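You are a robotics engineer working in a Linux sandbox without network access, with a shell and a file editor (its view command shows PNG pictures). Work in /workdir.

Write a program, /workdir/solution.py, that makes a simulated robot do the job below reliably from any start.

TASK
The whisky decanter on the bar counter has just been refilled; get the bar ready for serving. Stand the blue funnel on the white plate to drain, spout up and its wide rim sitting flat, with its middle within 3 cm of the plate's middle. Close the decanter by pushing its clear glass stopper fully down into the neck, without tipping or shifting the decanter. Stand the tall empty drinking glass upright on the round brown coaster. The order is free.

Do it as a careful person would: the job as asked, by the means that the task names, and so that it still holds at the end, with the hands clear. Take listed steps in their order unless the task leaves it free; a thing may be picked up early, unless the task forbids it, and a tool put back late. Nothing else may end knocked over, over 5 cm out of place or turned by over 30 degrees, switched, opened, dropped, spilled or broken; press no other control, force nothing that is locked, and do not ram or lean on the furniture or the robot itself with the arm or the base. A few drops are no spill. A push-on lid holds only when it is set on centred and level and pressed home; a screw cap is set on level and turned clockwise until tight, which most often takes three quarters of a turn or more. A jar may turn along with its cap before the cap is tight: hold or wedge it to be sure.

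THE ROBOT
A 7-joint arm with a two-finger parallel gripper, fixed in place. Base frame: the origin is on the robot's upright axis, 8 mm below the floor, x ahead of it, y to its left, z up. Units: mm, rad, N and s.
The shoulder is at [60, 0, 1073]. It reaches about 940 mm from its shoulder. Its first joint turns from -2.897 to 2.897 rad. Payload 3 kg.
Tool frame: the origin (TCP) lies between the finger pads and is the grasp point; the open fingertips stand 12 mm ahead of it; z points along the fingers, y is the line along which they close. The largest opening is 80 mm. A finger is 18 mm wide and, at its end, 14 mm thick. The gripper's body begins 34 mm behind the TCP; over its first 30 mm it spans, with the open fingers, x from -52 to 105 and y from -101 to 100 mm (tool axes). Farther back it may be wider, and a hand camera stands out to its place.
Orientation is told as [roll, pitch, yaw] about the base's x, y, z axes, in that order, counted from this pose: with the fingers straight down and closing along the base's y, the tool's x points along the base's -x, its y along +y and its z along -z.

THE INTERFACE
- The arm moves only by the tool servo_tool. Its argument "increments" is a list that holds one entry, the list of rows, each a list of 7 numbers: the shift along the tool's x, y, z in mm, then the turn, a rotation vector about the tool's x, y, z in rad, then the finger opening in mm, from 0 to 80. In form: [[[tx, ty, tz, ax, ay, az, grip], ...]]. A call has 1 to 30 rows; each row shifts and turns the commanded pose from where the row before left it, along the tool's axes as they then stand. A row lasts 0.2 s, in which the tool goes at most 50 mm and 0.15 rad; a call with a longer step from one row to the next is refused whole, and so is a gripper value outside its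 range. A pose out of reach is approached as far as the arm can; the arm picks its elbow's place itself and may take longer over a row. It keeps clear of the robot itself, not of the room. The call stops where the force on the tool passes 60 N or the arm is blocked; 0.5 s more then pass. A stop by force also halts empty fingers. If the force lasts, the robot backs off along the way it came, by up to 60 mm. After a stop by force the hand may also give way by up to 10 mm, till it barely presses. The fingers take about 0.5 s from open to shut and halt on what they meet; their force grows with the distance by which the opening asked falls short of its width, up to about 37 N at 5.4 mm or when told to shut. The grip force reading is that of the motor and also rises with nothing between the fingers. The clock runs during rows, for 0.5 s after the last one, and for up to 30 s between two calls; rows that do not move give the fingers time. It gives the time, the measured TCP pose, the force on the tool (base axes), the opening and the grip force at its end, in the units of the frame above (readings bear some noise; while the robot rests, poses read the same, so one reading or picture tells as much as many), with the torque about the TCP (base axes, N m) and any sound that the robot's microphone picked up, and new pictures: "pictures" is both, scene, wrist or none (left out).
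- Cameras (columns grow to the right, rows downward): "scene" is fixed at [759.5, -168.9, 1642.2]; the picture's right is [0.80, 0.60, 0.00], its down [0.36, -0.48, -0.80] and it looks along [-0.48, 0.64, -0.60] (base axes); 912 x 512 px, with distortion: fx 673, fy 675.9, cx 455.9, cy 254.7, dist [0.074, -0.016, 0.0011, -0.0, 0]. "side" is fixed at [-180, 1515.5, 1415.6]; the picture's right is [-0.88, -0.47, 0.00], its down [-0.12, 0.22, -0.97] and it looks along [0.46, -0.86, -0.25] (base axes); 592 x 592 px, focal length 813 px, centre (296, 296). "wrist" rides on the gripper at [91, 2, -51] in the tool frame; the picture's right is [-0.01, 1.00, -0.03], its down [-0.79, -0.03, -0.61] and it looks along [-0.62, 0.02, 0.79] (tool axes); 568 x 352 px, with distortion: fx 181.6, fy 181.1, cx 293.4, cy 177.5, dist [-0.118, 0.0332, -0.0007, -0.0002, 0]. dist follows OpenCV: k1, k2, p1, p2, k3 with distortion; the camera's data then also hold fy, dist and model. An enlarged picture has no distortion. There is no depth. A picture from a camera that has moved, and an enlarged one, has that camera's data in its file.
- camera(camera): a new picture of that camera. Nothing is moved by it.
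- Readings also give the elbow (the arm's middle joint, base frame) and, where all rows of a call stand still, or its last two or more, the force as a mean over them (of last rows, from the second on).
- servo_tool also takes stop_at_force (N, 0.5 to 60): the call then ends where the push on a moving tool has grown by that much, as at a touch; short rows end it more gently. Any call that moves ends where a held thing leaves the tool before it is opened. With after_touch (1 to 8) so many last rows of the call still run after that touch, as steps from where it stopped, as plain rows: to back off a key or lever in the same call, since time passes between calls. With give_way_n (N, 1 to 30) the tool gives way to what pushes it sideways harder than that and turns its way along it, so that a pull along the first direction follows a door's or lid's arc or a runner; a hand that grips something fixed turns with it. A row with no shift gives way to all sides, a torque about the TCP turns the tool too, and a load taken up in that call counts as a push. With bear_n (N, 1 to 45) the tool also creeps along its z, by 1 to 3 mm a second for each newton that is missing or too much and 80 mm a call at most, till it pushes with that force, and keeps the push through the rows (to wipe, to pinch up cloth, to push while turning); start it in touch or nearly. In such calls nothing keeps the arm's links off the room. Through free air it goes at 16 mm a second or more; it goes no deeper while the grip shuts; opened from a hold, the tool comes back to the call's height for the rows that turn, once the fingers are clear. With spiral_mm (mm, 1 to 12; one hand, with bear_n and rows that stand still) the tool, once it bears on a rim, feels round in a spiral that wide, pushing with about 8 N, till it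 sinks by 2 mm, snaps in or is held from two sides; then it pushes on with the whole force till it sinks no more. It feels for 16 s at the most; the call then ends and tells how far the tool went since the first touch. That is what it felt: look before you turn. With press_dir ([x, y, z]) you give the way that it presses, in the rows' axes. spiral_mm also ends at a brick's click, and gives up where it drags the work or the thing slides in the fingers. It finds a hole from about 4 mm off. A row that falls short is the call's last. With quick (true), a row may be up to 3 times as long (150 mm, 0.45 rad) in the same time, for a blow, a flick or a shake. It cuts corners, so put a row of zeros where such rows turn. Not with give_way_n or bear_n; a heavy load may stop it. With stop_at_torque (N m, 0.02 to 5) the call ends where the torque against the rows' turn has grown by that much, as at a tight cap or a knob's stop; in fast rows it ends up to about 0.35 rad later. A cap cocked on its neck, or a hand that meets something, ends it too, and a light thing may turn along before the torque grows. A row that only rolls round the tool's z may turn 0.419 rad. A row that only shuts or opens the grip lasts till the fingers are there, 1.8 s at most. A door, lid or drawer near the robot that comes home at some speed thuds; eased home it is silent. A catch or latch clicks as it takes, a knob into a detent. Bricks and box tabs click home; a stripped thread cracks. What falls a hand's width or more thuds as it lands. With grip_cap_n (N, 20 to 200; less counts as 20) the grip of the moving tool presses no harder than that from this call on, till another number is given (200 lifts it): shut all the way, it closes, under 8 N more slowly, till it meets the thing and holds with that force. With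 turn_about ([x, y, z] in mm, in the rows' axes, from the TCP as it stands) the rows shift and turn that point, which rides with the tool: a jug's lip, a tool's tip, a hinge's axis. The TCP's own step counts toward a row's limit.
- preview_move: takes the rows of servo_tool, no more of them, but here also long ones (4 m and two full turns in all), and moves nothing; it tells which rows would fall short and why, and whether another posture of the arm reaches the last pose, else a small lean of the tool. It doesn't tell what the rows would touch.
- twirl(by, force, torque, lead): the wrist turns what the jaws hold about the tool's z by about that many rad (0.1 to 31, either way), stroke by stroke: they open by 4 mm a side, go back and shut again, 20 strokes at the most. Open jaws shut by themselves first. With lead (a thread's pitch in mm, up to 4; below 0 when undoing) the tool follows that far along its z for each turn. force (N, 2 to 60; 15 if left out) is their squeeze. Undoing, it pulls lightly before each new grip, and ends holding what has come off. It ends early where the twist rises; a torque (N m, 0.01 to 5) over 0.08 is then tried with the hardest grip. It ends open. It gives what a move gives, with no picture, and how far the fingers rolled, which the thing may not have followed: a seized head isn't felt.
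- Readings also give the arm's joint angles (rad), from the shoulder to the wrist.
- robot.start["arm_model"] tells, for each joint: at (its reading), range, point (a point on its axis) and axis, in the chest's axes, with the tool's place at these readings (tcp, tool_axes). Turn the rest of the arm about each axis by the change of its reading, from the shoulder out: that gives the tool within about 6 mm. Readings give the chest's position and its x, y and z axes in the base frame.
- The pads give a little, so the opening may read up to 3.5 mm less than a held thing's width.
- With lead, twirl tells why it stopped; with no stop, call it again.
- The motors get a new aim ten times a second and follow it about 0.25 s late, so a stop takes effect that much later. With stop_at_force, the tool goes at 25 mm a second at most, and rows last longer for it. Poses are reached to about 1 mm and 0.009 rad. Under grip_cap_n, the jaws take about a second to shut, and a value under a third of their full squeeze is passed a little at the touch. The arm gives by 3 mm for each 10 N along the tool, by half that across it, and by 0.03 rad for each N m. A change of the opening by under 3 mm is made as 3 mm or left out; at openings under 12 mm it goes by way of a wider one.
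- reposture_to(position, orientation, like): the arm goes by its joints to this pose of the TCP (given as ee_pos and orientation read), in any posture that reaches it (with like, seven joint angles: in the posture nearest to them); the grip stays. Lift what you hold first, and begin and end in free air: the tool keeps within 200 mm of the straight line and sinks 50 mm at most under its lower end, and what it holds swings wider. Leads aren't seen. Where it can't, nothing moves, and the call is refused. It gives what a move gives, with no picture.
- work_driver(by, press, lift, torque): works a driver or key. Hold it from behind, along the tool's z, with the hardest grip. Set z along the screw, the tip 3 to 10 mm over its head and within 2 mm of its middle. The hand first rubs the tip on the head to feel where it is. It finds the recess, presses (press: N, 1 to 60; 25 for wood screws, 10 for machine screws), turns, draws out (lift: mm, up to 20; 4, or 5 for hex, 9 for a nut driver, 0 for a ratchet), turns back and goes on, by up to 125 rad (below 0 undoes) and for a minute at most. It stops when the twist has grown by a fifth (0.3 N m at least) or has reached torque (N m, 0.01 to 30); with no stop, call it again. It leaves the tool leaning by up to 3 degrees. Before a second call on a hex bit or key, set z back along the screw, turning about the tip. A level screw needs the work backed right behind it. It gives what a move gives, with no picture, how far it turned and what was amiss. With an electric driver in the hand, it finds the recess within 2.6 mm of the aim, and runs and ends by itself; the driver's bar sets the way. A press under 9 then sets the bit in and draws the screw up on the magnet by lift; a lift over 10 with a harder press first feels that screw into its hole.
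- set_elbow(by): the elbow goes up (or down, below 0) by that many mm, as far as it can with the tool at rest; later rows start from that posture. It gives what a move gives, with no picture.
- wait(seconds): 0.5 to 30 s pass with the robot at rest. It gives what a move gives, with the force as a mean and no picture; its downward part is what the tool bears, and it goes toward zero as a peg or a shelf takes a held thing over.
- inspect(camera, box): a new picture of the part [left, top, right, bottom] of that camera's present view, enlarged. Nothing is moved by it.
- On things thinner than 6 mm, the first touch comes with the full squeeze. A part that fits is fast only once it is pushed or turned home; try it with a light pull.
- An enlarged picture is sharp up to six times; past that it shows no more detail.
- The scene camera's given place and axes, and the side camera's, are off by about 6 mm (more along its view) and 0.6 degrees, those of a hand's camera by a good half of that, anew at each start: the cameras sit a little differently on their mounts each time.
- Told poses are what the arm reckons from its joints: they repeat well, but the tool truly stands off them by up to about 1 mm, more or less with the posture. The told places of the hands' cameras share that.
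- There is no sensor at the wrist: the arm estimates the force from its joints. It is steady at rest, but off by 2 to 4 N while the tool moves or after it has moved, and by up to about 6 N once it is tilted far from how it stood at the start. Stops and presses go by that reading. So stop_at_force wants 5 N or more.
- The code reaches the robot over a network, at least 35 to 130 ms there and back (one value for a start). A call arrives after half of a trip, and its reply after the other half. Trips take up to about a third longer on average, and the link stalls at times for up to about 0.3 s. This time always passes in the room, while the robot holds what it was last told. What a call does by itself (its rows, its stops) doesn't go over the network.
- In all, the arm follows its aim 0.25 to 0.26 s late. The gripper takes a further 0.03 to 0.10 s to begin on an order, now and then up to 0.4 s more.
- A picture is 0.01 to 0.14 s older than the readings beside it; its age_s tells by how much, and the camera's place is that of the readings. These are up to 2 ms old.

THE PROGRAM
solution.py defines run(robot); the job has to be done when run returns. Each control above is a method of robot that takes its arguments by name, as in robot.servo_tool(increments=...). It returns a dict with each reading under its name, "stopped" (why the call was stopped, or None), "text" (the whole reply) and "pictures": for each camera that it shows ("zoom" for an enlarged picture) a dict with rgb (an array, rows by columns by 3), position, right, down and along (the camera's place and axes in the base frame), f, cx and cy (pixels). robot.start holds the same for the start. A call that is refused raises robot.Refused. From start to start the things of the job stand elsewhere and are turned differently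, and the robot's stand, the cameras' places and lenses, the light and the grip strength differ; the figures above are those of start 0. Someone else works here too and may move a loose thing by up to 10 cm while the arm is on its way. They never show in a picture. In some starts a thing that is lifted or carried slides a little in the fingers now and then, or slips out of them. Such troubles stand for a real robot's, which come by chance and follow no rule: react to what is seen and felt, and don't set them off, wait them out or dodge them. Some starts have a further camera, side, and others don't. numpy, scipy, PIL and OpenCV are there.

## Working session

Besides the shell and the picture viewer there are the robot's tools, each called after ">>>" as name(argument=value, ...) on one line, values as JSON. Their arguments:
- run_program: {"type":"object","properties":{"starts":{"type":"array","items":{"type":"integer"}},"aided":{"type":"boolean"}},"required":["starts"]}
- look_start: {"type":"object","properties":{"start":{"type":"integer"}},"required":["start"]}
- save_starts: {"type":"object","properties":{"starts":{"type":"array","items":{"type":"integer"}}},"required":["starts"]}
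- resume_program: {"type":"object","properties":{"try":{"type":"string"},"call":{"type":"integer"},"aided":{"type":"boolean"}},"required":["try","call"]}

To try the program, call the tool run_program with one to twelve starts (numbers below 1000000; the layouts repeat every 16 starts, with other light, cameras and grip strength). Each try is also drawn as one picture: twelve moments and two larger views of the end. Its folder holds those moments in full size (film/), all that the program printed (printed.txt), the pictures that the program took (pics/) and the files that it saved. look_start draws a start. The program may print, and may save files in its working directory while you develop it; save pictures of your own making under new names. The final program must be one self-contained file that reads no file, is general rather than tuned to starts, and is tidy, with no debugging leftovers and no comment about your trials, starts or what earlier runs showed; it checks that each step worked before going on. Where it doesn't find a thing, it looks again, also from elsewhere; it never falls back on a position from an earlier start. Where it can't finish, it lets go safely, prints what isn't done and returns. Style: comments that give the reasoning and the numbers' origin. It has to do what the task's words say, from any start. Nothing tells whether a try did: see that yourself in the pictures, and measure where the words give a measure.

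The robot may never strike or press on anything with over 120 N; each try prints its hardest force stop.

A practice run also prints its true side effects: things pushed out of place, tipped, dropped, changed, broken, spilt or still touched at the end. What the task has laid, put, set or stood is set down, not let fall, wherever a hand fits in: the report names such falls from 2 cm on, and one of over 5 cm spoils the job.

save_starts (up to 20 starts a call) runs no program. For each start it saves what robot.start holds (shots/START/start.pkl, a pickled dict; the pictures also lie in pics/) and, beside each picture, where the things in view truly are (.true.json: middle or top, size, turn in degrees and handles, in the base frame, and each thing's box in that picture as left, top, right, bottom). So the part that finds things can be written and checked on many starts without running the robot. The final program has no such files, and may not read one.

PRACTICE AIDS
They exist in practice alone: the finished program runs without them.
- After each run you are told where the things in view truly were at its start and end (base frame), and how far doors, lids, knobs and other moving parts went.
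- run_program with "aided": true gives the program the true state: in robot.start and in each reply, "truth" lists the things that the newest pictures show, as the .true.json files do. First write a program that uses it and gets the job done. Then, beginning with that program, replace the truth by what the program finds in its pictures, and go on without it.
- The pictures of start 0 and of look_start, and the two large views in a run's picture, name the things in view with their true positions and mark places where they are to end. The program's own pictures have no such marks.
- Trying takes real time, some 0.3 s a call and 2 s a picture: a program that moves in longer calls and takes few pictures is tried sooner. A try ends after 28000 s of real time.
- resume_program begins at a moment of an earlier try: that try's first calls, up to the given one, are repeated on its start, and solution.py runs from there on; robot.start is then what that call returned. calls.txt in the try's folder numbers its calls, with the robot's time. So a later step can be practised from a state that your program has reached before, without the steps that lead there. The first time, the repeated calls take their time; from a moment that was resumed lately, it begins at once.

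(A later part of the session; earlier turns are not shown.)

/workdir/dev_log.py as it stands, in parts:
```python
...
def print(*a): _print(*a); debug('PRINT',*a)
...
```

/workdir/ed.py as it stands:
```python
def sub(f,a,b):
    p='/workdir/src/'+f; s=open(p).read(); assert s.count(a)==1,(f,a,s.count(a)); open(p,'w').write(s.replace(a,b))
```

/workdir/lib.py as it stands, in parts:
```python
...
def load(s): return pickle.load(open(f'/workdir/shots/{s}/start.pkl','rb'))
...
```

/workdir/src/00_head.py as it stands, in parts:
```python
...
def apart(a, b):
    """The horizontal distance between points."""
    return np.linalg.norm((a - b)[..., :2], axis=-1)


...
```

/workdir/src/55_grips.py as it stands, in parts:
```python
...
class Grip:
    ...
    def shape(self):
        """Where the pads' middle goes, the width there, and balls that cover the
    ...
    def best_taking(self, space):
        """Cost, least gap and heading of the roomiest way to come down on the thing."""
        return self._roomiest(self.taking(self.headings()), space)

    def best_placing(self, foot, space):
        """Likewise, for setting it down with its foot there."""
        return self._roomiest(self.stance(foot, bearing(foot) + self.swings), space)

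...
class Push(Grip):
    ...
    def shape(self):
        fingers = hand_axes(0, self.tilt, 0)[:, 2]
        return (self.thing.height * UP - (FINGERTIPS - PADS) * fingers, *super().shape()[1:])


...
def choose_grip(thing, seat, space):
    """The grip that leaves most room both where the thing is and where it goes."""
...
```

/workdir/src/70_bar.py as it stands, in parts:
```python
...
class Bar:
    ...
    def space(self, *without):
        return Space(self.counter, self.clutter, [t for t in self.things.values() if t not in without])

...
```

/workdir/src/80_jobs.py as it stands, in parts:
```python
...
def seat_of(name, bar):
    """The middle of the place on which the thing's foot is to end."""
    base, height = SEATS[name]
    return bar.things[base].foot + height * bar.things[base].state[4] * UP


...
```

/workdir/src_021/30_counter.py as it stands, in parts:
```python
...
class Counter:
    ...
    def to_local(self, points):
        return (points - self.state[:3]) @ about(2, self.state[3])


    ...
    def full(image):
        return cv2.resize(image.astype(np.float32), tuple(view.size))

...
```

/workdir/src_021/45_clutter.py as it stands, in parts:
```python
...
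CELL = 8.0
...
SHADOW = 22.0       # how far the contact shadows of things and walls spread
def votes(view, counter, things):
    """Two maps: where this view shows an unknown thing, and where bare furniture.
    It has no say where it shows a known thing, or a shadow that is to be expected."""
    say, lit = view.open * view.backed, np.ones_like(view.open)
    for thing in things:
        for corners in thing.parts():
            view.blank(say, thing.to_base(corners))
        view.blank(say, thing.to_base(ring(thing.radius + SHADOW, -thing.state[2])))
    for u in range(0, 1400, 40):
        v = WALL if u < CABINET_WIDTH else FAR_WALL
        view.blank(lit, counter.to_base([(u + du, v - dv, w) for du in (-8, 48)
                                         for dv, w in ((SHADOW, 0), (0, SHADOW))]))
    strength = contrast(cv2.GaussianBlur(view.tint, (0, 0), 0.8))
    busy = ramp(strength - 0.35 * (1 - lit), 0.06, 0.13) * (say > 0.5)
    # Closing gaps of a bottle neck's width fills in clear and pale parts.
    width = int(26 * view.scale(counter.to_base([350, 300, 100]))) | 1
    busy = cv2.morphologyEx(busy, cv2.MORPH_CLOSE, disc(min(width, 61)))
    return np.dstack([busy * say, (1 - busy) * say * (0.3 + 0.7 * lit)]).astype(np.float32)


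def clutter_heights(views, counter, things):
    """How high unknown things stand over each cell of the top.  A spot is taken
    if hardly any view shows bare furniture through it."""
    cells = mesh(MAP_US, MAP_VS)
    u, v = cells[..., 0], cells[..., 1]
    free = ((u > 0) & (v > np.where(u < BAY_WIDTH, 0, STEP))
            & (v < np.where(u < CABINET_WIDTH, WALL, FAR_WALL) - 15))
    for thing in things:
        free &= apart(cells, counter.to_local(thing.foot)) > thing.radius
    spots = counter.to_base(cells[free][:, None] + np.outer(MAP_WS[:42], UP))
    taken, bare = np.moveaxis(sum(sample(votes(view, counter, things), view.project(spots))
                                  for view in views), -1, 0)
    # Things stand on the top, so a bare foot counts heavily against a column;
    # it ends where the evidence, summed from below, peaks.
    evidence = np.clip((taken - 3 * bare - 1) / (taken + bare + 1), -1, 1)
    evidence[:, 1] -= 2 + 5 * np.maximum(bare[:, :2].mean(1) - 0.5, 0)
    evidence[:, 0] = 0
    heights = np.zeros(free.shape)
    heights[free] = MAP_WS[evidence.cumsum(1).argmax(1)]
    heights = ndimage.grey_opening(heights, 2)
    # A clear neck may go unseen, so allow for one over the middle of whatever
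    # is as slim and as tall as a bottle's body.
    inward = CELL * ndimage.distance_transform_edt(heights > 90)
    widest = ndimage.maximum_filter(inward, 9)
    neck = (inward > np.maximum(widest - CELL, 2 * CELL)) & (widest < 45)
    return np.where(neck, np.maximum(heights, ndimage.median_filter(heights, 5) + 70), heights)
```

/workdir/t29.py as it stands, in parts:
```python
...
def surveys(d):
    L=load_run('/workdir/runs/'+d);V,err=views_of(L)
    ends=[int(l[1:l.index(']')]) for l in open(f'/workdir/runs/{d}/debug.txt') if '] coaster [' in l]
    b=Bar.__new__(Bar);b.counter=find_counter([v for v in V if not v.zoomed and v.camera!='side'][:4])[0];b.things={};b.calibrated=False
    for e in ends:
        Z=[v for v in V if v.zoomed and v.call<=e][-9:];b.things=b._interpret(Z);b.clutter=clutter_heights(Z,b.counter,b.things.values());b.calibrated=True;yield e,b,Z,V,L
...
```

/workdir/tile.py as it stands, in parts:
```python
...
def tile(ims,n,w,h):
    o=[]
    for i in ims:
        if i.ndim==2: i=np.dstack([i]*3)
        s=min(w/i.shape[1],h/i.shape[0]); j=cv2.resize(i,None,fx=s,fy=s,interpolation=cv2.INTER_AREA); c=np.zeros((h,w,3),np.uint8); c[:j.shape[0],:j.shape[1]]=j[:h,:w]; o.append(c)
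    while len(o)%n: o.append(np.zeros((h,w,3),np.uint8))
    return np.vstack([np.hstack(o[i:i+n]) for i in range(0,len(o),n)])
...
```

```bash
cd /workdir && grep -h "head stopper" runs/012_start73/debug.txt runs/013_start89/debug.txt runs/016_start105/debug.txt runs/019_start121/debug.txt | cut -c1-60; cat > t42.py <<'EOF'
from t29 import *
d=sys.argv[1]
for e,b,Z,V,L in surveys(d):
    H=b.clutter.T[::-1]; im=cv2.applyColorMap((H/350*255).clip(0,255).astype(np.uint8),cv2.COLORMAP_JET); im=cv2.resize(im,None,fx=4,fy=4,interpolation=0)
    for t in b.things.values():
        u,v,_=b.counter.to_local(t.foot); cv2.circle(im,(int((u+120)/2),im.shape[0]-int((v+120)/2)),int(t.radius/2),(255,255,255),1)
    ims=[im]
    for v in [Z[k] for k in map(int,sys.argv[2:])]:
        a=v.rgb[...,::-1].copy(); ims.append(a); w=votes(v,b.counter,b.things.values()); ims.append((np.dstack([0*w[...,0],w[...,1]*.5,w[...,0]])*255).astype(np.uint8))
    cv2.imwrite('v/a.png',tile(ims,3,420,270)); print([v.camera for v in Z],H.max()); break
EOF
python3 t42.py 030_start201 0 4 5 8
```

```text
[63] head stopper 0.40 0 13.36 -1.28
[71] head stopper 0.40 0 24.13 1.20
[64] head stopper 0.40 0 14.52 -1.28
[72] head stopper 0.40 0 24.83 1.20
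[64] head stopper 0.40 0 13.20 -1.28 0.00 -0.00
[72] head stopper 0.40 0 25.45 1.20
[69] head stopper 0.40 0 13.13 -1.28 0.00 0.00 0.00
[77] head stopper 0.40 0 25.07 1.20
['wrist', 'scene', 'side', 'wrist', 'wrist', 'wrist', 'wrist', 'wrist', 'wrist'] 168.0
```

View /workdir/v/a.png

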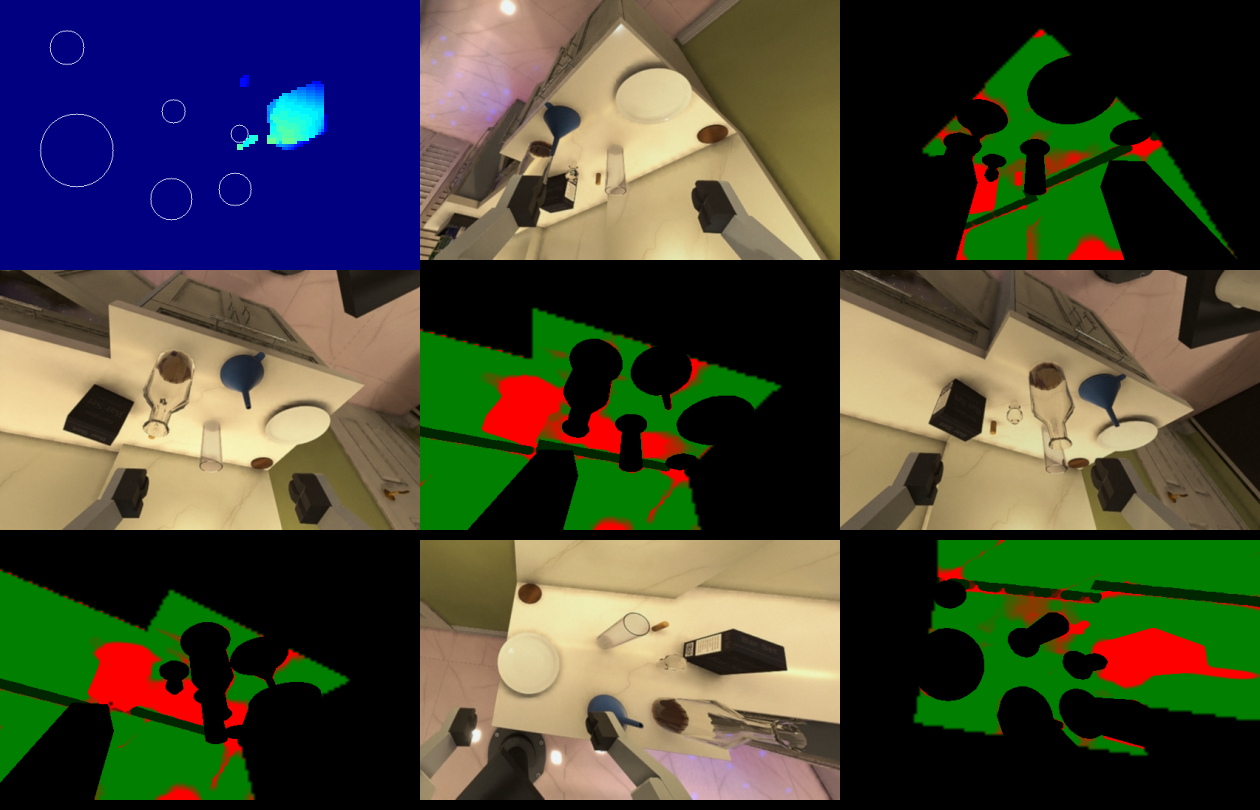

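```bash
cd /workdir && python3 - <<'EOF'
import pickle,glob,os,numpy as np
R={'funnel':67,'side plate':100,'crystal decanter':45,'highball glass':32,'coaster':48,'decanter stopper':24}
out={k:[] for k in R}
for d in sorted(glob.glob('runs/0*')):
    if not os.path.exists(d+'/log.pkl') or d[5:8]<'007': continue
    L=pickle.load(open(d+'/log.pkl','rb'))
    T={}
    try:
        for n,kw,r in L[:30]:
            for t in r.get('truth') or []:
                if 880<t['centre'][2]<1200: T.setdefault(t['name'],t)
    except: continue
    for k in R:
        if k not in T: continue
        for n,t in T.items():
            if n in R: continue
            a=np.radians([v for kk,v in t.items() if 'turn' in kk or 'yaw' in kk][0]);p=np.array(T[k]['centre'][:2])-t['centre'][:2]
            p=np.array([[np.cos(a),np.sin(a)],[-np.sin(a),np.cos(a)]])@p
            out[k].append((round(float(np.linalg.norm((abs(p)-np.array(t['size'][:2])/2).clip(0))-R[k])),n))
for k in R: print(k,len(out[k]),sorted(set(out[k]))[:5])
EOF
```

```text
funnel 202 [(47, 'bitters bottle'), (133, 'olives jar'), (140, 'raspberry syrup bottle'), (142, 'drink can'), (163, 'pepper jar')]
side plate 202 [(60, 'raspberry syrup bottle'), (60, 'salt jar'), (86, 'nutmeg jar'), (95, 'wine bottle'), (99, 'bitters bottle')]
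crystal decanter 202 [(95, 'oregano jar'), (97, 'drink can'), (98, 'olives jar'), (99, 'ginger beer bottle'), (112, 'rooibos box')]
highball glass 202 [(60, 'bitters bottle'), (63, 'raspberry syrup bottle'), (67, 'chickpeas can'), (75, 'marmalade jar'), (81, 'wine bottle')]
coaster 202 [(54, 'ginger beer bottle'), (65, 'salt jar'), (91, 'salt shaker'), (95, 'nutmeg jar'), (98, 'chickpeas can')]
decanter stopper 202 [(35, 'olives jar'), (42, 'olives jar'), (42, 'succulent'), (45, 'drink can'), (46, 'drink can')]
```

```bash
cd /workdir && cat > /tmp/e.py <<'EOF'
from ed import sub
sub('45_clutter.py','''    for thing in things:
        free &= apart(cells, counter.to_local(thing.foot)) > thing.radius
''','''    room = np.full(free.shape, np.inf)
    for thing in things:
        room = np.minimum(room, apart(cells, counter.to_local(thing.foot)) - thing.radius)
    free &= room > 0
''')
sub('45_clutter.py','''    heights = ndimage.grey_opening(heights, 2)
''','''    heights = ndimage.grey_opening(heights, 2)
    # A speck that lies wholly in a known thing's shadow has no foot that any view bears out.
    heights *= ndimage.binary_propagation((heights > 0) & (room > SHADOW + CELL), mask=heights > 0)
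''')
EOF
python3 -c "exec(open('/tmp/e.py').read())" && cat > t43.py <<'EOF'
from t29 import *
for d in sys.argv[1:]:
  for e,b,Z,V,L in surveys(d):
    o=[]
    for n in ('glass','funnel','stopper'):
        t=b.things[n];sp=b.space(t);g=choose_grip(t,seat_of(n,b),sp);o.append('%s tilt %.2f gap %.0f/%.0f'%(n,g.tilt,g.best_taking(sp)[1],g.best_placing(seat_of(n,b),sp)[1]))
        t.state[:3]+=seat_of(n,b)-t.foot
    g=choose_grip(t,seat_of(n,b),sp);print(d,*o,type(g).__name__,'%.2f %.0f'%(g.tilt,g.best_taking(sp)[1]),sep=' | ');break
EOF
python3 t43.py 030_start201 030_start206 019_start121 028_start114
```

```text
030_start201 | glass tilt 0.95 gap 52/27 | funnel tilt 0.40 gap 59/50 | stopper tilt 0.40 gap 13/25 | Push | 0.40 34
030_start206 | glass tilt 0.85 gap 41/39 | funnel tilt 0.50 gap 46/65 | stopper tilt 0.05 gap 30/25 | Push | 0.05 52
019_start121 | glass tilt 0.95 gap 50/27 | funnel tilt 0.40 gap 58/50 | stopper tilt 0.40 gap 13/24 | Push | 0.40 34
028_start114 | glass tilt 0.75 gap 35/45 | funnel tilt 0.40 gap 57/75 | stopper tilt 0.15 gap 20/25 | Push | 0.05 58
```

```bash
cd /workdir && cat final.sh && sh final.sh && wc solution.py && diff final_029.py solution.py
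```

```text
cd /workdir && cat src/[0-9]*.py | grep -v '^\s*debug' | python3 -c "import sys;print(sys.stdin.read().rstrip())" > solution.py && python3 -m py_compile solution.py && wc -l solution.py && ! grep -n "debug\|truth\|open(" solution.py
1741 solution.py
 1741 10942 85308 solution.py
807a808
>     room = np.full(free.shape, np.inf)
809c810,811
<         free &= apart(cells, counter.to_local(thing.foot)) > thing.radius
---
>         room = np.minimum(room, apart(cells, counter.to_local(thing.foot)) - thing.radius)
>     free &= room > 0
820a823,824
>     # A speck that lies wholly in a known thing's shadow has no foot that any view bears out.
>     heights *= ndimage.binary_propagation((heights > 0) & (room > SHADOW + CELL), mask=heights > 0)
1374a1379,1384
>     def stand_back(self):
>         """Leaves the hand high before the front edge, well away from the tall decanter."""
>         space, decanter = self.space(), self.things.get("decanter")
>         on_left = decanter and self.counter.to_local(decanter.foot)[0] < BAY_WIDTH / 2
>         self.arm.go(self._lookout(600 if on_left else 200, 0, space), space)
> 
1715a1726,1727
>     with suppress(Trouble):
>         bar.stand_back()
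```

>>> run_program(starts=[212,213,214,215,216,217,218,219,220,221,222,223])

```text
start 212: the program ran to its end; ended at 240 s after 118 calls; force stops 0; side effects: none; picture: runs/031_start212/film.png
truly, at the start (base frame, mm): funnel middle [342.0, 499.0, 973.0], turned -25.0 degrees; side plate middle [173.0, 657.0, 921.0], turned -24.0 degrees; crystal decanter middle [450.0, 246.0, 1014.0], turned -34.0 degrees; highball glass middle [447.0, 611.0, 983.0], turned -48.0 degrees; coaster middle [314.0, 882.0, 914.0], turned -92.0 degrees; whisky tumbler middle [609.0, 490.0, 1448.0], turned -35.0 degrees; drink can middle [667.0, 333.0, 972.0], turned -141.0 degrees
truly, at the end (base frame, mm): funnel middle [173.0, 656.0, 979.0], turned -6.0 degrees; side plate middle [172.0, 657.0, 921.0], turned -24.0 degrees; crystal decanter middle [450.0, 246.0, 1014.0], turned -34.0 degrees; highball glass middle [313.0, 881.0, 990.0], turned -58.0 degrees; coaster middle [314.0, 882.0, 914.0], turned -92.0 degrees; decanter stopper middle [450.0, 246.0, 1134.0], turned -41.0 degrees
truly, parts that move: left bar cabinet drawer slides from 0 (shut) to 408 (open) mm: 0 at the start, 0 to 0 on the way, 0 at the end
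The bar is ready.

start 213: the program ran to its end; ended at 242 s after 128 calls; force stops 0; side effects: none; picture: runs/031_start213/film.png
truly, at the start (base frame, mm): funnel middle [429.0, 331.0, 981.0], turned 174.0 degrees; side plate middle [227.0, 430.0, 928.0], turned 41.0 degrees; crystal decanter middle [501.0, 148.0, 1022.0], turned -23.0 degrees; highball glass middle [496.0, 490.0, 991.0], turned 166.0 degrees; coaster middle [326.0, 725.0, 922.0], turned 79.0 degrees; whisky tumbler middle [602.0, 454.0, 1455.0], turned -36.0 degrees; decanter stopper middle [603.0, 324.0, 956.0], turned -39.0 degrees; whisky tumbler middle [511.0, 528.0, 1455.0], turned -45.0 degrees
truly, at the end (base frame, mm): funnel middle [227.0, 430.0, 987.0], turned -102.0 degrees; side plate middle [227.0, 430.0, 928.0], turned 41.0 degrees; crystal decanter middle [501.0, 148.0, 1022.0], turned -23.0 degrees; highball glass middle [327.0, 727.0, 998.0], turned -173.0 degrees; coaster middle [326.0, 725.0, 922.0], turned 79.0 degrees; decanter stopper middle [501.0, 148.0, 1141.0], turned -38.0 degrees; whisky tumbler middle [511.0, 528.0, 1455.0], turned -45.0 degrees
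truly, parts that move: left bar cabinet drawer slides from 0 (shut) to 408 (open) mm: 0 at the start, 0 to 0 on the way, 0 at the end
The bar is ready.

start 214: the program ran to its end; ended at 241 s after 118 calls; force stops 0; side effects: none; picture: runs/031_start214/film.png
truly, at the start (base frame, mm): funnel middle [328.0, 432.0, 984.0], turned -141.0 degrees; side plate middle [179.0, 664.0, 932.0], turned 85.0 degrees; crystal decanter middle [430.0, 268.0, 1026.0], turned -130.0 degrees; highball glass middle [417.0, 555.0, 995.0], turned -64.0 degrees; coaster middle [346.0, 884.0, 925.0], turned -28.0 degrees; whisky tumbler middle [427.0, 652.0, 1459.0], turned -51.0 degrees; whisky tumbler middle [509.0, 568.0, 1459.0], turned -43.0 degrees; raspberry syrup bottle middle [370.0, 673.0, 1031.0], turned -78.0 degrees; whisky tumbler middle [589.0, 486.0, 1459.0], turned -38.0 degrees; decanter stopper middle [495.0, 438.0, 960.0], turned -46.0 degrees
truly, at the end (base frame, mm): funnel middle [179.0, 664.0, 991.0], turned -123.0 degrees; side plate middle [179.0, 664.0, 932.0], turned 85.0 degrees; crystal decanter middle [430.0, 268.0, 1026.0], turned -130.0 degrees; highball glass middle [343.0, 884.0, 1002.0], turned -67.0 degrees; coaster middle [346.0, 884.0, 925.0], turned -28.0 degrees; decanter stopper middle [430.0, 268.0, 1145.0], turned -32.0 degrees; whisky tumbler middle [427.0, 652.0, 1459.0], turned -51.0 degrees; raspberry syrup bottle middle [370.0, 673.0, 1031.0], turned -78.0 degrees
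truly, parts that move: left bar cabinet drawer slides from 0 (shut) to 408 (open) mm: 0 at the start, 0 to 0 on the way, 0 at the end
The bar is ready.

start 215: the program ran to its end; ended at 229 s after 119 calls; force stops 0; side effects: none; picture: runs/031_start215/film.png
truly, at the start (base frame, mm): funnel middle [424.0, 349.0, 968.0], turned -130.0 degrees; side plate middle [257.0, 519.0, 915.0], turned 101.0 degrees; crystal decanter middle [523.0, 220.0, 1009.0], turned -138.0 degrees; highball glass middle [471.0, 554.0, 978.0], turned 37.0 degrees; coaster middle [391.0, 790.0, 909.0], turned 167.0 degrees; drink can middle [666.0, 343.0, 966.0], turned 88.0 degrees; decanter stopper middle [565.0, 380.0, 943.0], turned -50.0 degrees
truly, at the end (base frame, mm): funnel middle [259.0, 520.0, 974.0], turned -90.0 degrees; side plate middle [258.0, 520.0, 915.0], turned 101.0 degrees; crystal decanter middle [524.0, 220.0, 1009.0], turned -138.0 degrees; highball glass middle [391.0, 788.0, 985.0], turned 50.0 degrees; coaster middle [391.0, 790.0, 909.0], turned 167.0 degrees; whisky tumbler middle [513.0, 598.0, 1443.0], turned -56.0 degrees
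truly, parts that move: left bar cabinet drawer slides from 0 (shut) to 408 (open) mm: 0 at the start, 0 to 0 on the way, 0 at the end
The bar is ready.

start 216: the program ran to its end; ended at 238 s after 122 calls; force stops 0; side effects: none; picture: runs/031_start216/film.png
truly, at the start (base frame, mm): funnel middle [246.0, 412.0, 979.0], turned 141.0 degrees; side plate middle [69.0, 667.0, 926.0], turned -48.0 degrees; crystal decanter middle [389.0, 294.0, 1020.0], turned -180.0 degrees; highball glass middle [407.0, 609.0, 989.0], turned 143.0 degrees; coaster middle [393.0, 815.0, 920.0], turned 69.0 degrees; decanter stopper middle [473.0, 458.0, 954.0], turned -44.0 degrees
truly, at the end (base frame, mm): funnel middle [69.0, 668.0, 985.0], turned -162.0 degrees; side plate middle [69.0, 667.0, 926.0], turned -48.0 degrees; crystal decanter middle [389.0, 293.0, 1020.0], turned -180.0 degrees; highball glass middle [395.0, 815.0, 996.0], turned 145.0 degrees; coaster middle [393.0, 815.0, 920.0], turned 69.0 degrees; decanter stopper middle [389.0, 293.0, 1139.0], turned -32.0 degrees
truly, parts that move: left bar cabinet drawer slides from 0 (shut) to 408 (open) mm: 0 at the start, 0 to 0 on the way, 0 at the end
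The bar is ready.

start 217: the program ran to its end; ended at 246 s after 128 calls; force stops 0; side effects: none; picture: runs/031_start217/film.png
truly, at the start (base frame, mm): funnel middle [501.0, 87.0, 971.0], turned -162.0 degrees; side plate middle [457.0, 367.0, 919.0], turned 137.0 degrees; crystal decanter middle [635.0, -28.0, 1012.0], turned -170.0 degrees; highball glass middle [698.0, 228.0, 981.0], turned -176.0 degrees; coaster middle [657.0, 557.0, 912.0], turned 17.0 degrees
truly, at the end (base frame, mm): funnel middle [458.0, 368.0, 977.0], turned -127.0 degrees; side plate middle [457.0, 367.0, 919.0], turned 137.0 degrees; crystal decanter middle [635.0, -28.0, 1012.0], turned -170.0 degrees; highball glass middle [657.0, 559.0, 988.0], turned -144.0 degrees; coaster middle [657.0, 557.0, 912.0], turned 17.0 degrees; decanter stopper middle [635.0, -28.0, 1132.0], turned 82.0 degrees
truly, parts that move: left bar cabinet drawer slides from 0 (shut) to 408 (open) mm: 0 at the start, 0 to 0 on the way, 0 at the end
The bar is ready.

start 218: the program ran to its end; ended at 275 s after 139 calls; force stops 0; side effects: none; picture: runs/031_start218/film.png
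truly, at the start (base frame, mm): funnel middle [341.0, 504.0, 969.0], turned -130.0 degrees; side plate middle [106.0, 456.0, 916.0], turned -120.0 degrees; crystal decanter middle [563.0, 410.0, 1010.0], turned -177.0 degrees; highball glass middle [321.0, 678.0, 979.0], turned -12.0 degrees; coaster middle [169.0, 755.0, 910.0], turned -114.0 degrees
truly, at the end (base frame, mm): funnel middle [105.0, 456.0, 975.0], turned -107.0 degrees; side plate middle [106.0, 456.0, 916.0], turned -120.0 degrees; crystal decanter middle [563.0, 410.0, 1010.0], turned -177.0 degrees; highball glass middle [168.0, 754.0, 986.0], turned 4.0 degrees; coaster middle [169.0, 755.0, 910.0], turned -114.0 degrees; decanter stopper middle [563.0, 410.0, 1129.0], turned 1.0 degrees
truly, parts that move: left bar cabinet drawer slides from 0 (shut) to 408 (open) mm: 0 at the start, 0 to 0 on the way, 0 at the end
Looking again, because the stopper slipped out of the fingers.
The bar is ready.

start 219: the program ran to its end; ended at 253 s after 127 calls; force stops 0; side effects: none; picture: runs/031_start219/film.png
truly, at the start (base frame, mm): funnel middle [313.0, 320.0, 978.0], turned -51.0 degrees; side plate middle [152.0, 461.0, 926.0], turned -39.0 degrees; crystal decanter middle [456.0, 143.0, 1019.0], turned -142.0 degrees; highball glass middle [419.0, 535.0, 988.0], turned -77.0 degrees; coaster middle [242.0, 726.0, 919.0], turned 83.0 degrees; whisky tumbler middle [344.0, 614.0, 1453.0], turned -29.0 degrees; whisky tumbler middle [433.0, 542.0, 1453.0], turned -44.0 degrees; whisky tumbler middle [525.0, 469.0, 1453.0], turned -35.0 degrees
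truly, at the end (base frame, mm): funnel middle [152.0, 464.0, 984.0], turned -22.0 degrees; side plate middle [152.0, 461.0, 926.0], turned -39.0 degrees; crystal decanter middle [457.0, 144.0, 1019.0], turned -142.0 degrees; highball glass middle [242.0, 726.0, 995.0], turned -53.0 degrees; coaster middle [242.0, 726.0, 919.0], turned 83.0 degrees; decanter stopper middle [457.0, 144.0, 1139.0], turned -45.0 degrees; whisky tumbler middle [344.0, 614.0, 1453.0], turned -29.0 degrees; whisky tumbler middle [433.0, 542.0, 1453.0], turned -44.0 degrees
truly, parts that move: left glass cabinet left door turns from 0 (shut) to 92 (open) degrees: 0 at the start, 0 to 0 on the way, 0 at the end; left bar cabinet drawer slides from 0 (shut) to 408 (open) mm: 0 at the start, 0 to 0 on the way, 0 at the end
The bar is ready.

start 220: the program ran to its end; ended at 227 s after 118 calls; force stops 0; side effects: none; picture: runs/031_start220/film.png
truly, at the start (base frame, mm): funnel middle [514.0, 135.0, 985.0], turned 114.0 degrees; side plate middle [588.0, 384.0, 933.0], turned -146.0 degrees; crystal decanter middle [533.0, -53.0, 1027.0], turned 65.0 degrees; highball glass middle [740.0, 183.0, 996.0], turned 86.0 degrees; coaster middle [864.0, 290.0, 926.0], turned -170.0 degrees
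truly, at the end (base frame, mm): funnel middle [588.0, 385.0, 992.0], turned 148.0 degrees; side plate middle [588.0, 384.0, 933.0], turned -146.0 degrees; crystal decanter middle [533.0, -53.0, 1027.0], turned 65.0 degrees; highball glass middle [863.0, 290.0, 1003.0], turned 91.0 degrees; coaster middle [864.0, 290.0, 926.0], turned -170.0 degrees; decanter stopper middle [533.0, -53.0, 1146.0], turned -69.0 degrees; whisky tumbler middle [783.0, 313.0, 1460.0], turned -80.0 degrees; whisky tumbler middle [783.0, 199.0, 1460.0], turned -95.0 degrees
truly, parts that move: left bar cabinet drawer slides from 0 (shut) to 408 (open) mm: 0 at the start, 0 to 0 on the way, 0 at the end
The bar is ready.

start 221: the program ran to its end; ended at 248 s after 124 calls; force stops 0; side effects: none; picture: runs/031_start221/film.png
truly, at the start (base frame, mm): funnel middle [245.0, 435.0, 987.0], turned -48.0 degrees; side plate middle [116.0, 594.0, 934.0], turned 38.0 degrees; crystal decanter middle [384.0, 334.0, 1028.0], turned 144.0 degrees; highball glass middle [441.0, 589.0, 997.0], turned -38.0 degrees; coaster middle [173.0, 801.0, 928.0], turned 123.0 degrees; whisky tumbler middle [425.0, 652.0, 1461.0], turned -53.0 degrees
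truly, at the end (base frame, mm): funnel middle [115.0, 596.0, 993.0], turned -9.0 degrees; side plate middle [116.0, 594.0, 934.0], turned 38.0 degrees; crystal decanter middle [383.0, 333.0, 1028.0], turned 144.0 degrees; highball glass middle [173.0, 800.0, 1004.0], turned -22.0 degrees; coaster middle [173.0, 801.0, 928.0], turned 123.0 degrees; decanter stopper middle [383.0, 333.0, 1147.0], turned 175.0 degrees; whisky tumbler middle [425.0, 652.0, 1461.0], turned -53.0 degrees
truly, parts that move: left bar cabinet drawer slides from 0 (shut) to 408 (open) mm: 0 at the start, 0 to 0 on the way, 0 at the end
The bar is ready.

start 222: the program ran to its end; ended at 294 s after 146 calls; force stops 0; side effects: none; picture: runs/031_start222/film.png
truly, at the start (base frame, mm): funnel middle [281.0, 240.0, 972.0], turned -102.0 degrees; side plate middle [99.0, 523.0, 919.0], turned -125.0 degrees; crystal decanter middle [427.0, 134.0, 1013.0], turned 91.0 degrees; highball glass middle [394.0, 496.0, 982.0], turned -25.0 degrees; coaster middle [218.0, 701.0, 913.0], turned 62.0 degrees; decanter stopper middle [474.0, 309.0, 947.0], turned -42.0 degrees; pepper jar middle [407.0, 362.0, 957.0], turned 80.0 degrees; whisky tumbler middle [304.0, 592.0, 1447.0], turned -32.0 degrees
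truly, at the end (base frame, mm): funnel middle [98.0, 525.0, 978.0], turned -20.0 degrees; side plate middle [99.0, 523.0, 919.0], turned -125.0 degrees; crystal decanter middle [427.0, 134.0, 1013.0], turned 91.0 degrees; highball glass middle [218.0, 701.0, 989.0], turned -82.0 degrees; coaster middle [218.0, 701.0, 913.0], turned 62.0 degrees; decanter stopper middle [427.0, 134.0, 1132.0], turned -63.0 degrees; whisky tumbler middle [304.0, 592.0, 1447.0], turned -32.0 degrees; whisky tumbler middle [219.0, 671.0, 1447.0], turned -49.0 degrees; pepper jar middle [407.0, 362.0, 957.0], turned 80.0 degrees
truly, parts that move: left glass cabinet left door turns from 0 (shut) to 92 (open) degrees: 11.7 at the start, 11.7 to 11.7 on the way, 11.7 at the end; left glass cabinet right door turns from 0 (shut) to 92 (open) degrees: 0 at the start, 0 to 0 on the way, 0 at the end; left bar cabinet drawer slides from 0 (shut) to 408 (open) mm: 0 at the start, 0 to 0 on the way, 0 at the end
The bar is ready.

start 223: the program ran to its end; ended at 244 s after 120 calls; force stops 0; side effects: none; picture: runs/031_start223/film.png
truly, at the start (base frame, mm): funnel middle [465.0, 120.0, 975.0], turned 68.0 degrees; side plate middle [508.0, 359.0, 923.0], turned -179.0 degrees; crystal decanter middle [444.0, -81.0, 1016.0], turned -137.0 degrees; highball glass middle [683.0, 162.0, 985.0], turned 125.0 degrees; coaster middle [702.0, 417.0, 916.0], turned -32.0 degrees
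truly, at the end (base frame, mm): funnel middle [510.0, 359.0, 982.0], turned 123.0 degrees; side plate middle [508.0, 359.0, 923.0], turned -179.0 degrees; crystal decanter middle [445.0, -82.0, 1016.0], turned -137.0 degrees; highball glass middle [703.0, 418.0, 992.0], turned 130.0 degrees; coaster middle [702.0, 417.0, 916.0], turned -32.0 degrees; whisky tumbler middle [729.0, 319.0, 1450.0], turned -78.0 degrees; decanter stopper middle [445.0, -82.0, 1136.0], turned -109.0 degrees; whisky tumbler middle [733.0, 205.0, 1450.0], turned -93.0 degrees
truly, parts that move: left bar cabinet drawer slides from 0 (shut) to 408 (open) mm: 0 at the start, 0 to 0 on the way, 0 at the end
The bar is ready.
```

View /workdir/runs/031_start215/film.png

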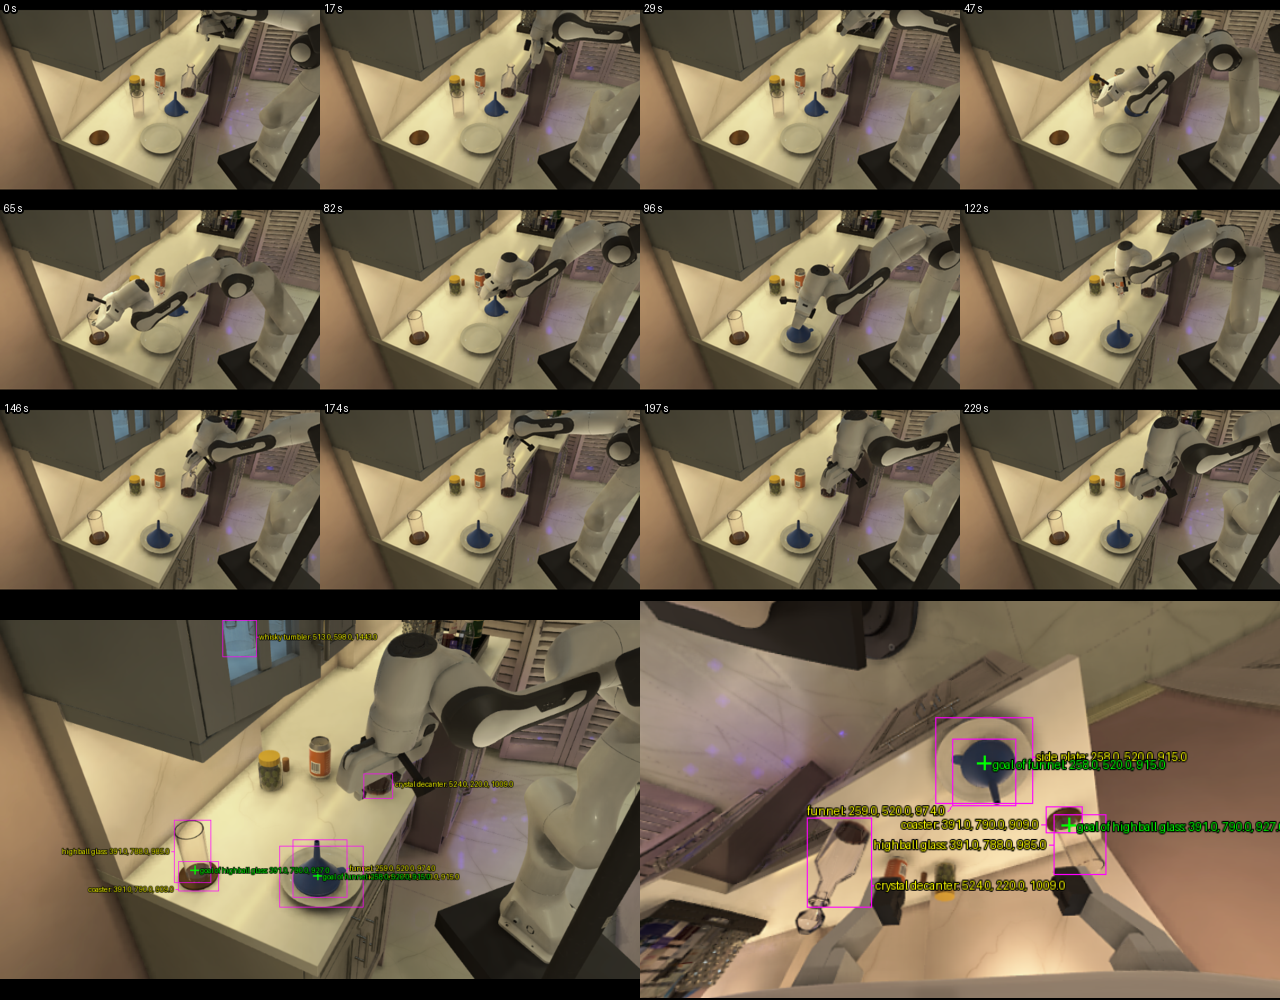

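View /workdir/runs/031_start218/film.png

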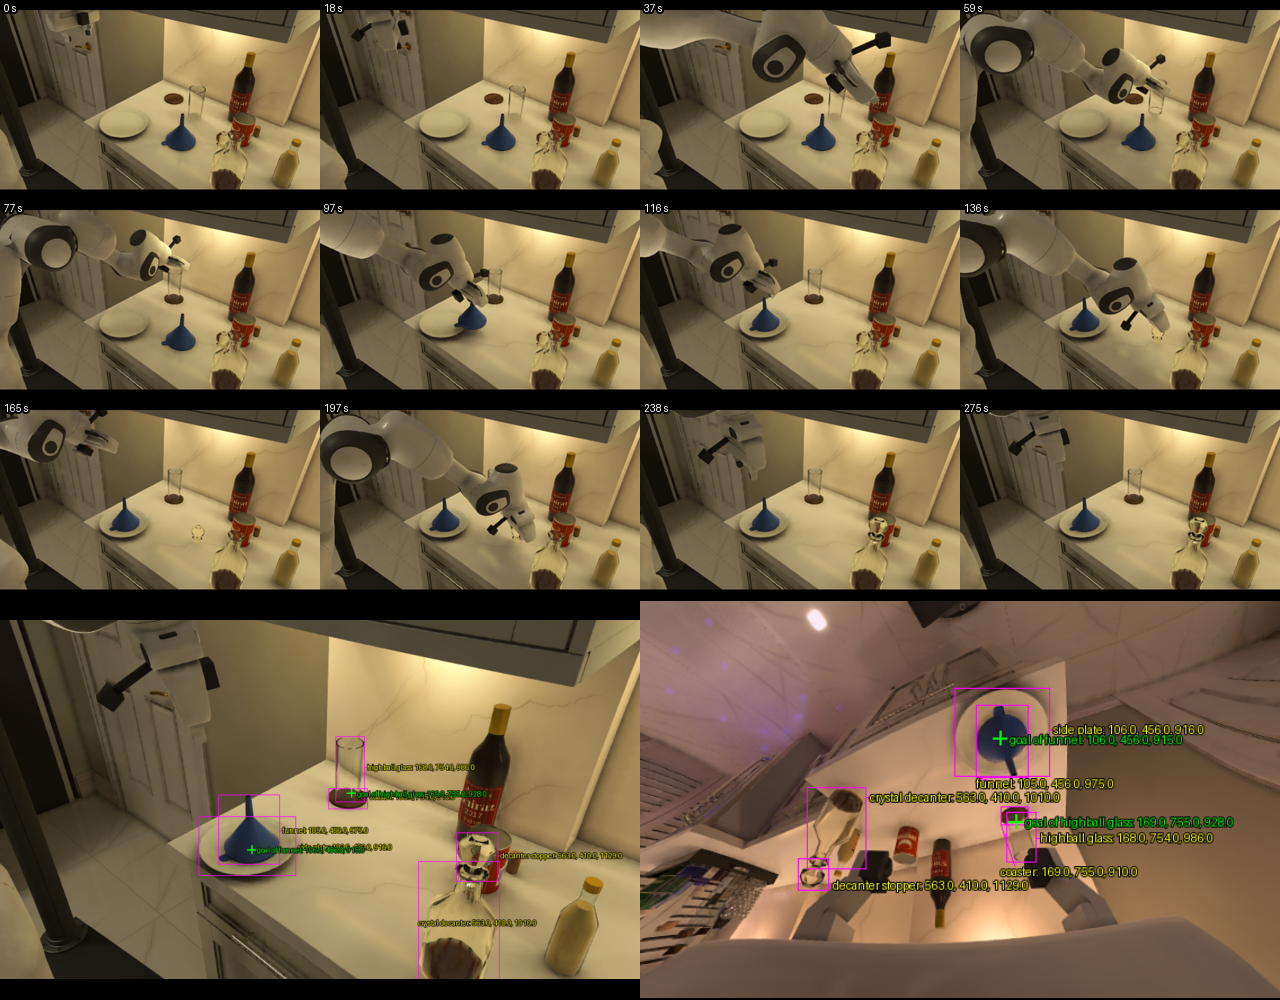

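```bash
cd /workdir/runs && ls 031_start215 031_start215/film && cat 031_start215/printed.txt; for s in 212 213 214 215 216 217 218 219 220 221 222 223; do echo "== $s"; grep -i -n "snap\|pop\|thud\|click\|sound" 031_start$s/calls.txt | cut -c1-200; done; head -5 031_start222/calls.txt | cut -c1-250
```

```text
031_start215:
calls.txt
film
film.png
pics
printed.txt
solution.py

031_start215/film:
00_0s.png
01_17s.png
02_29s.png
03_47s.png
04_65s.png
05_82s.png
06_96s.png
07_122s.png
08_146s.png
09_174s.png
10_197s.png
11_229s.png
The bar is ready.
== 212
== 213
== 214
== 215
== 216
== 217
== 218
== 219
== 220
== 221
== 222
== 223
1 2.5 s reposture_to
2 3.4 s reposture_to
3 3.4 s camera
4 5.4 s reposture_to
5 5.5 s camera
```

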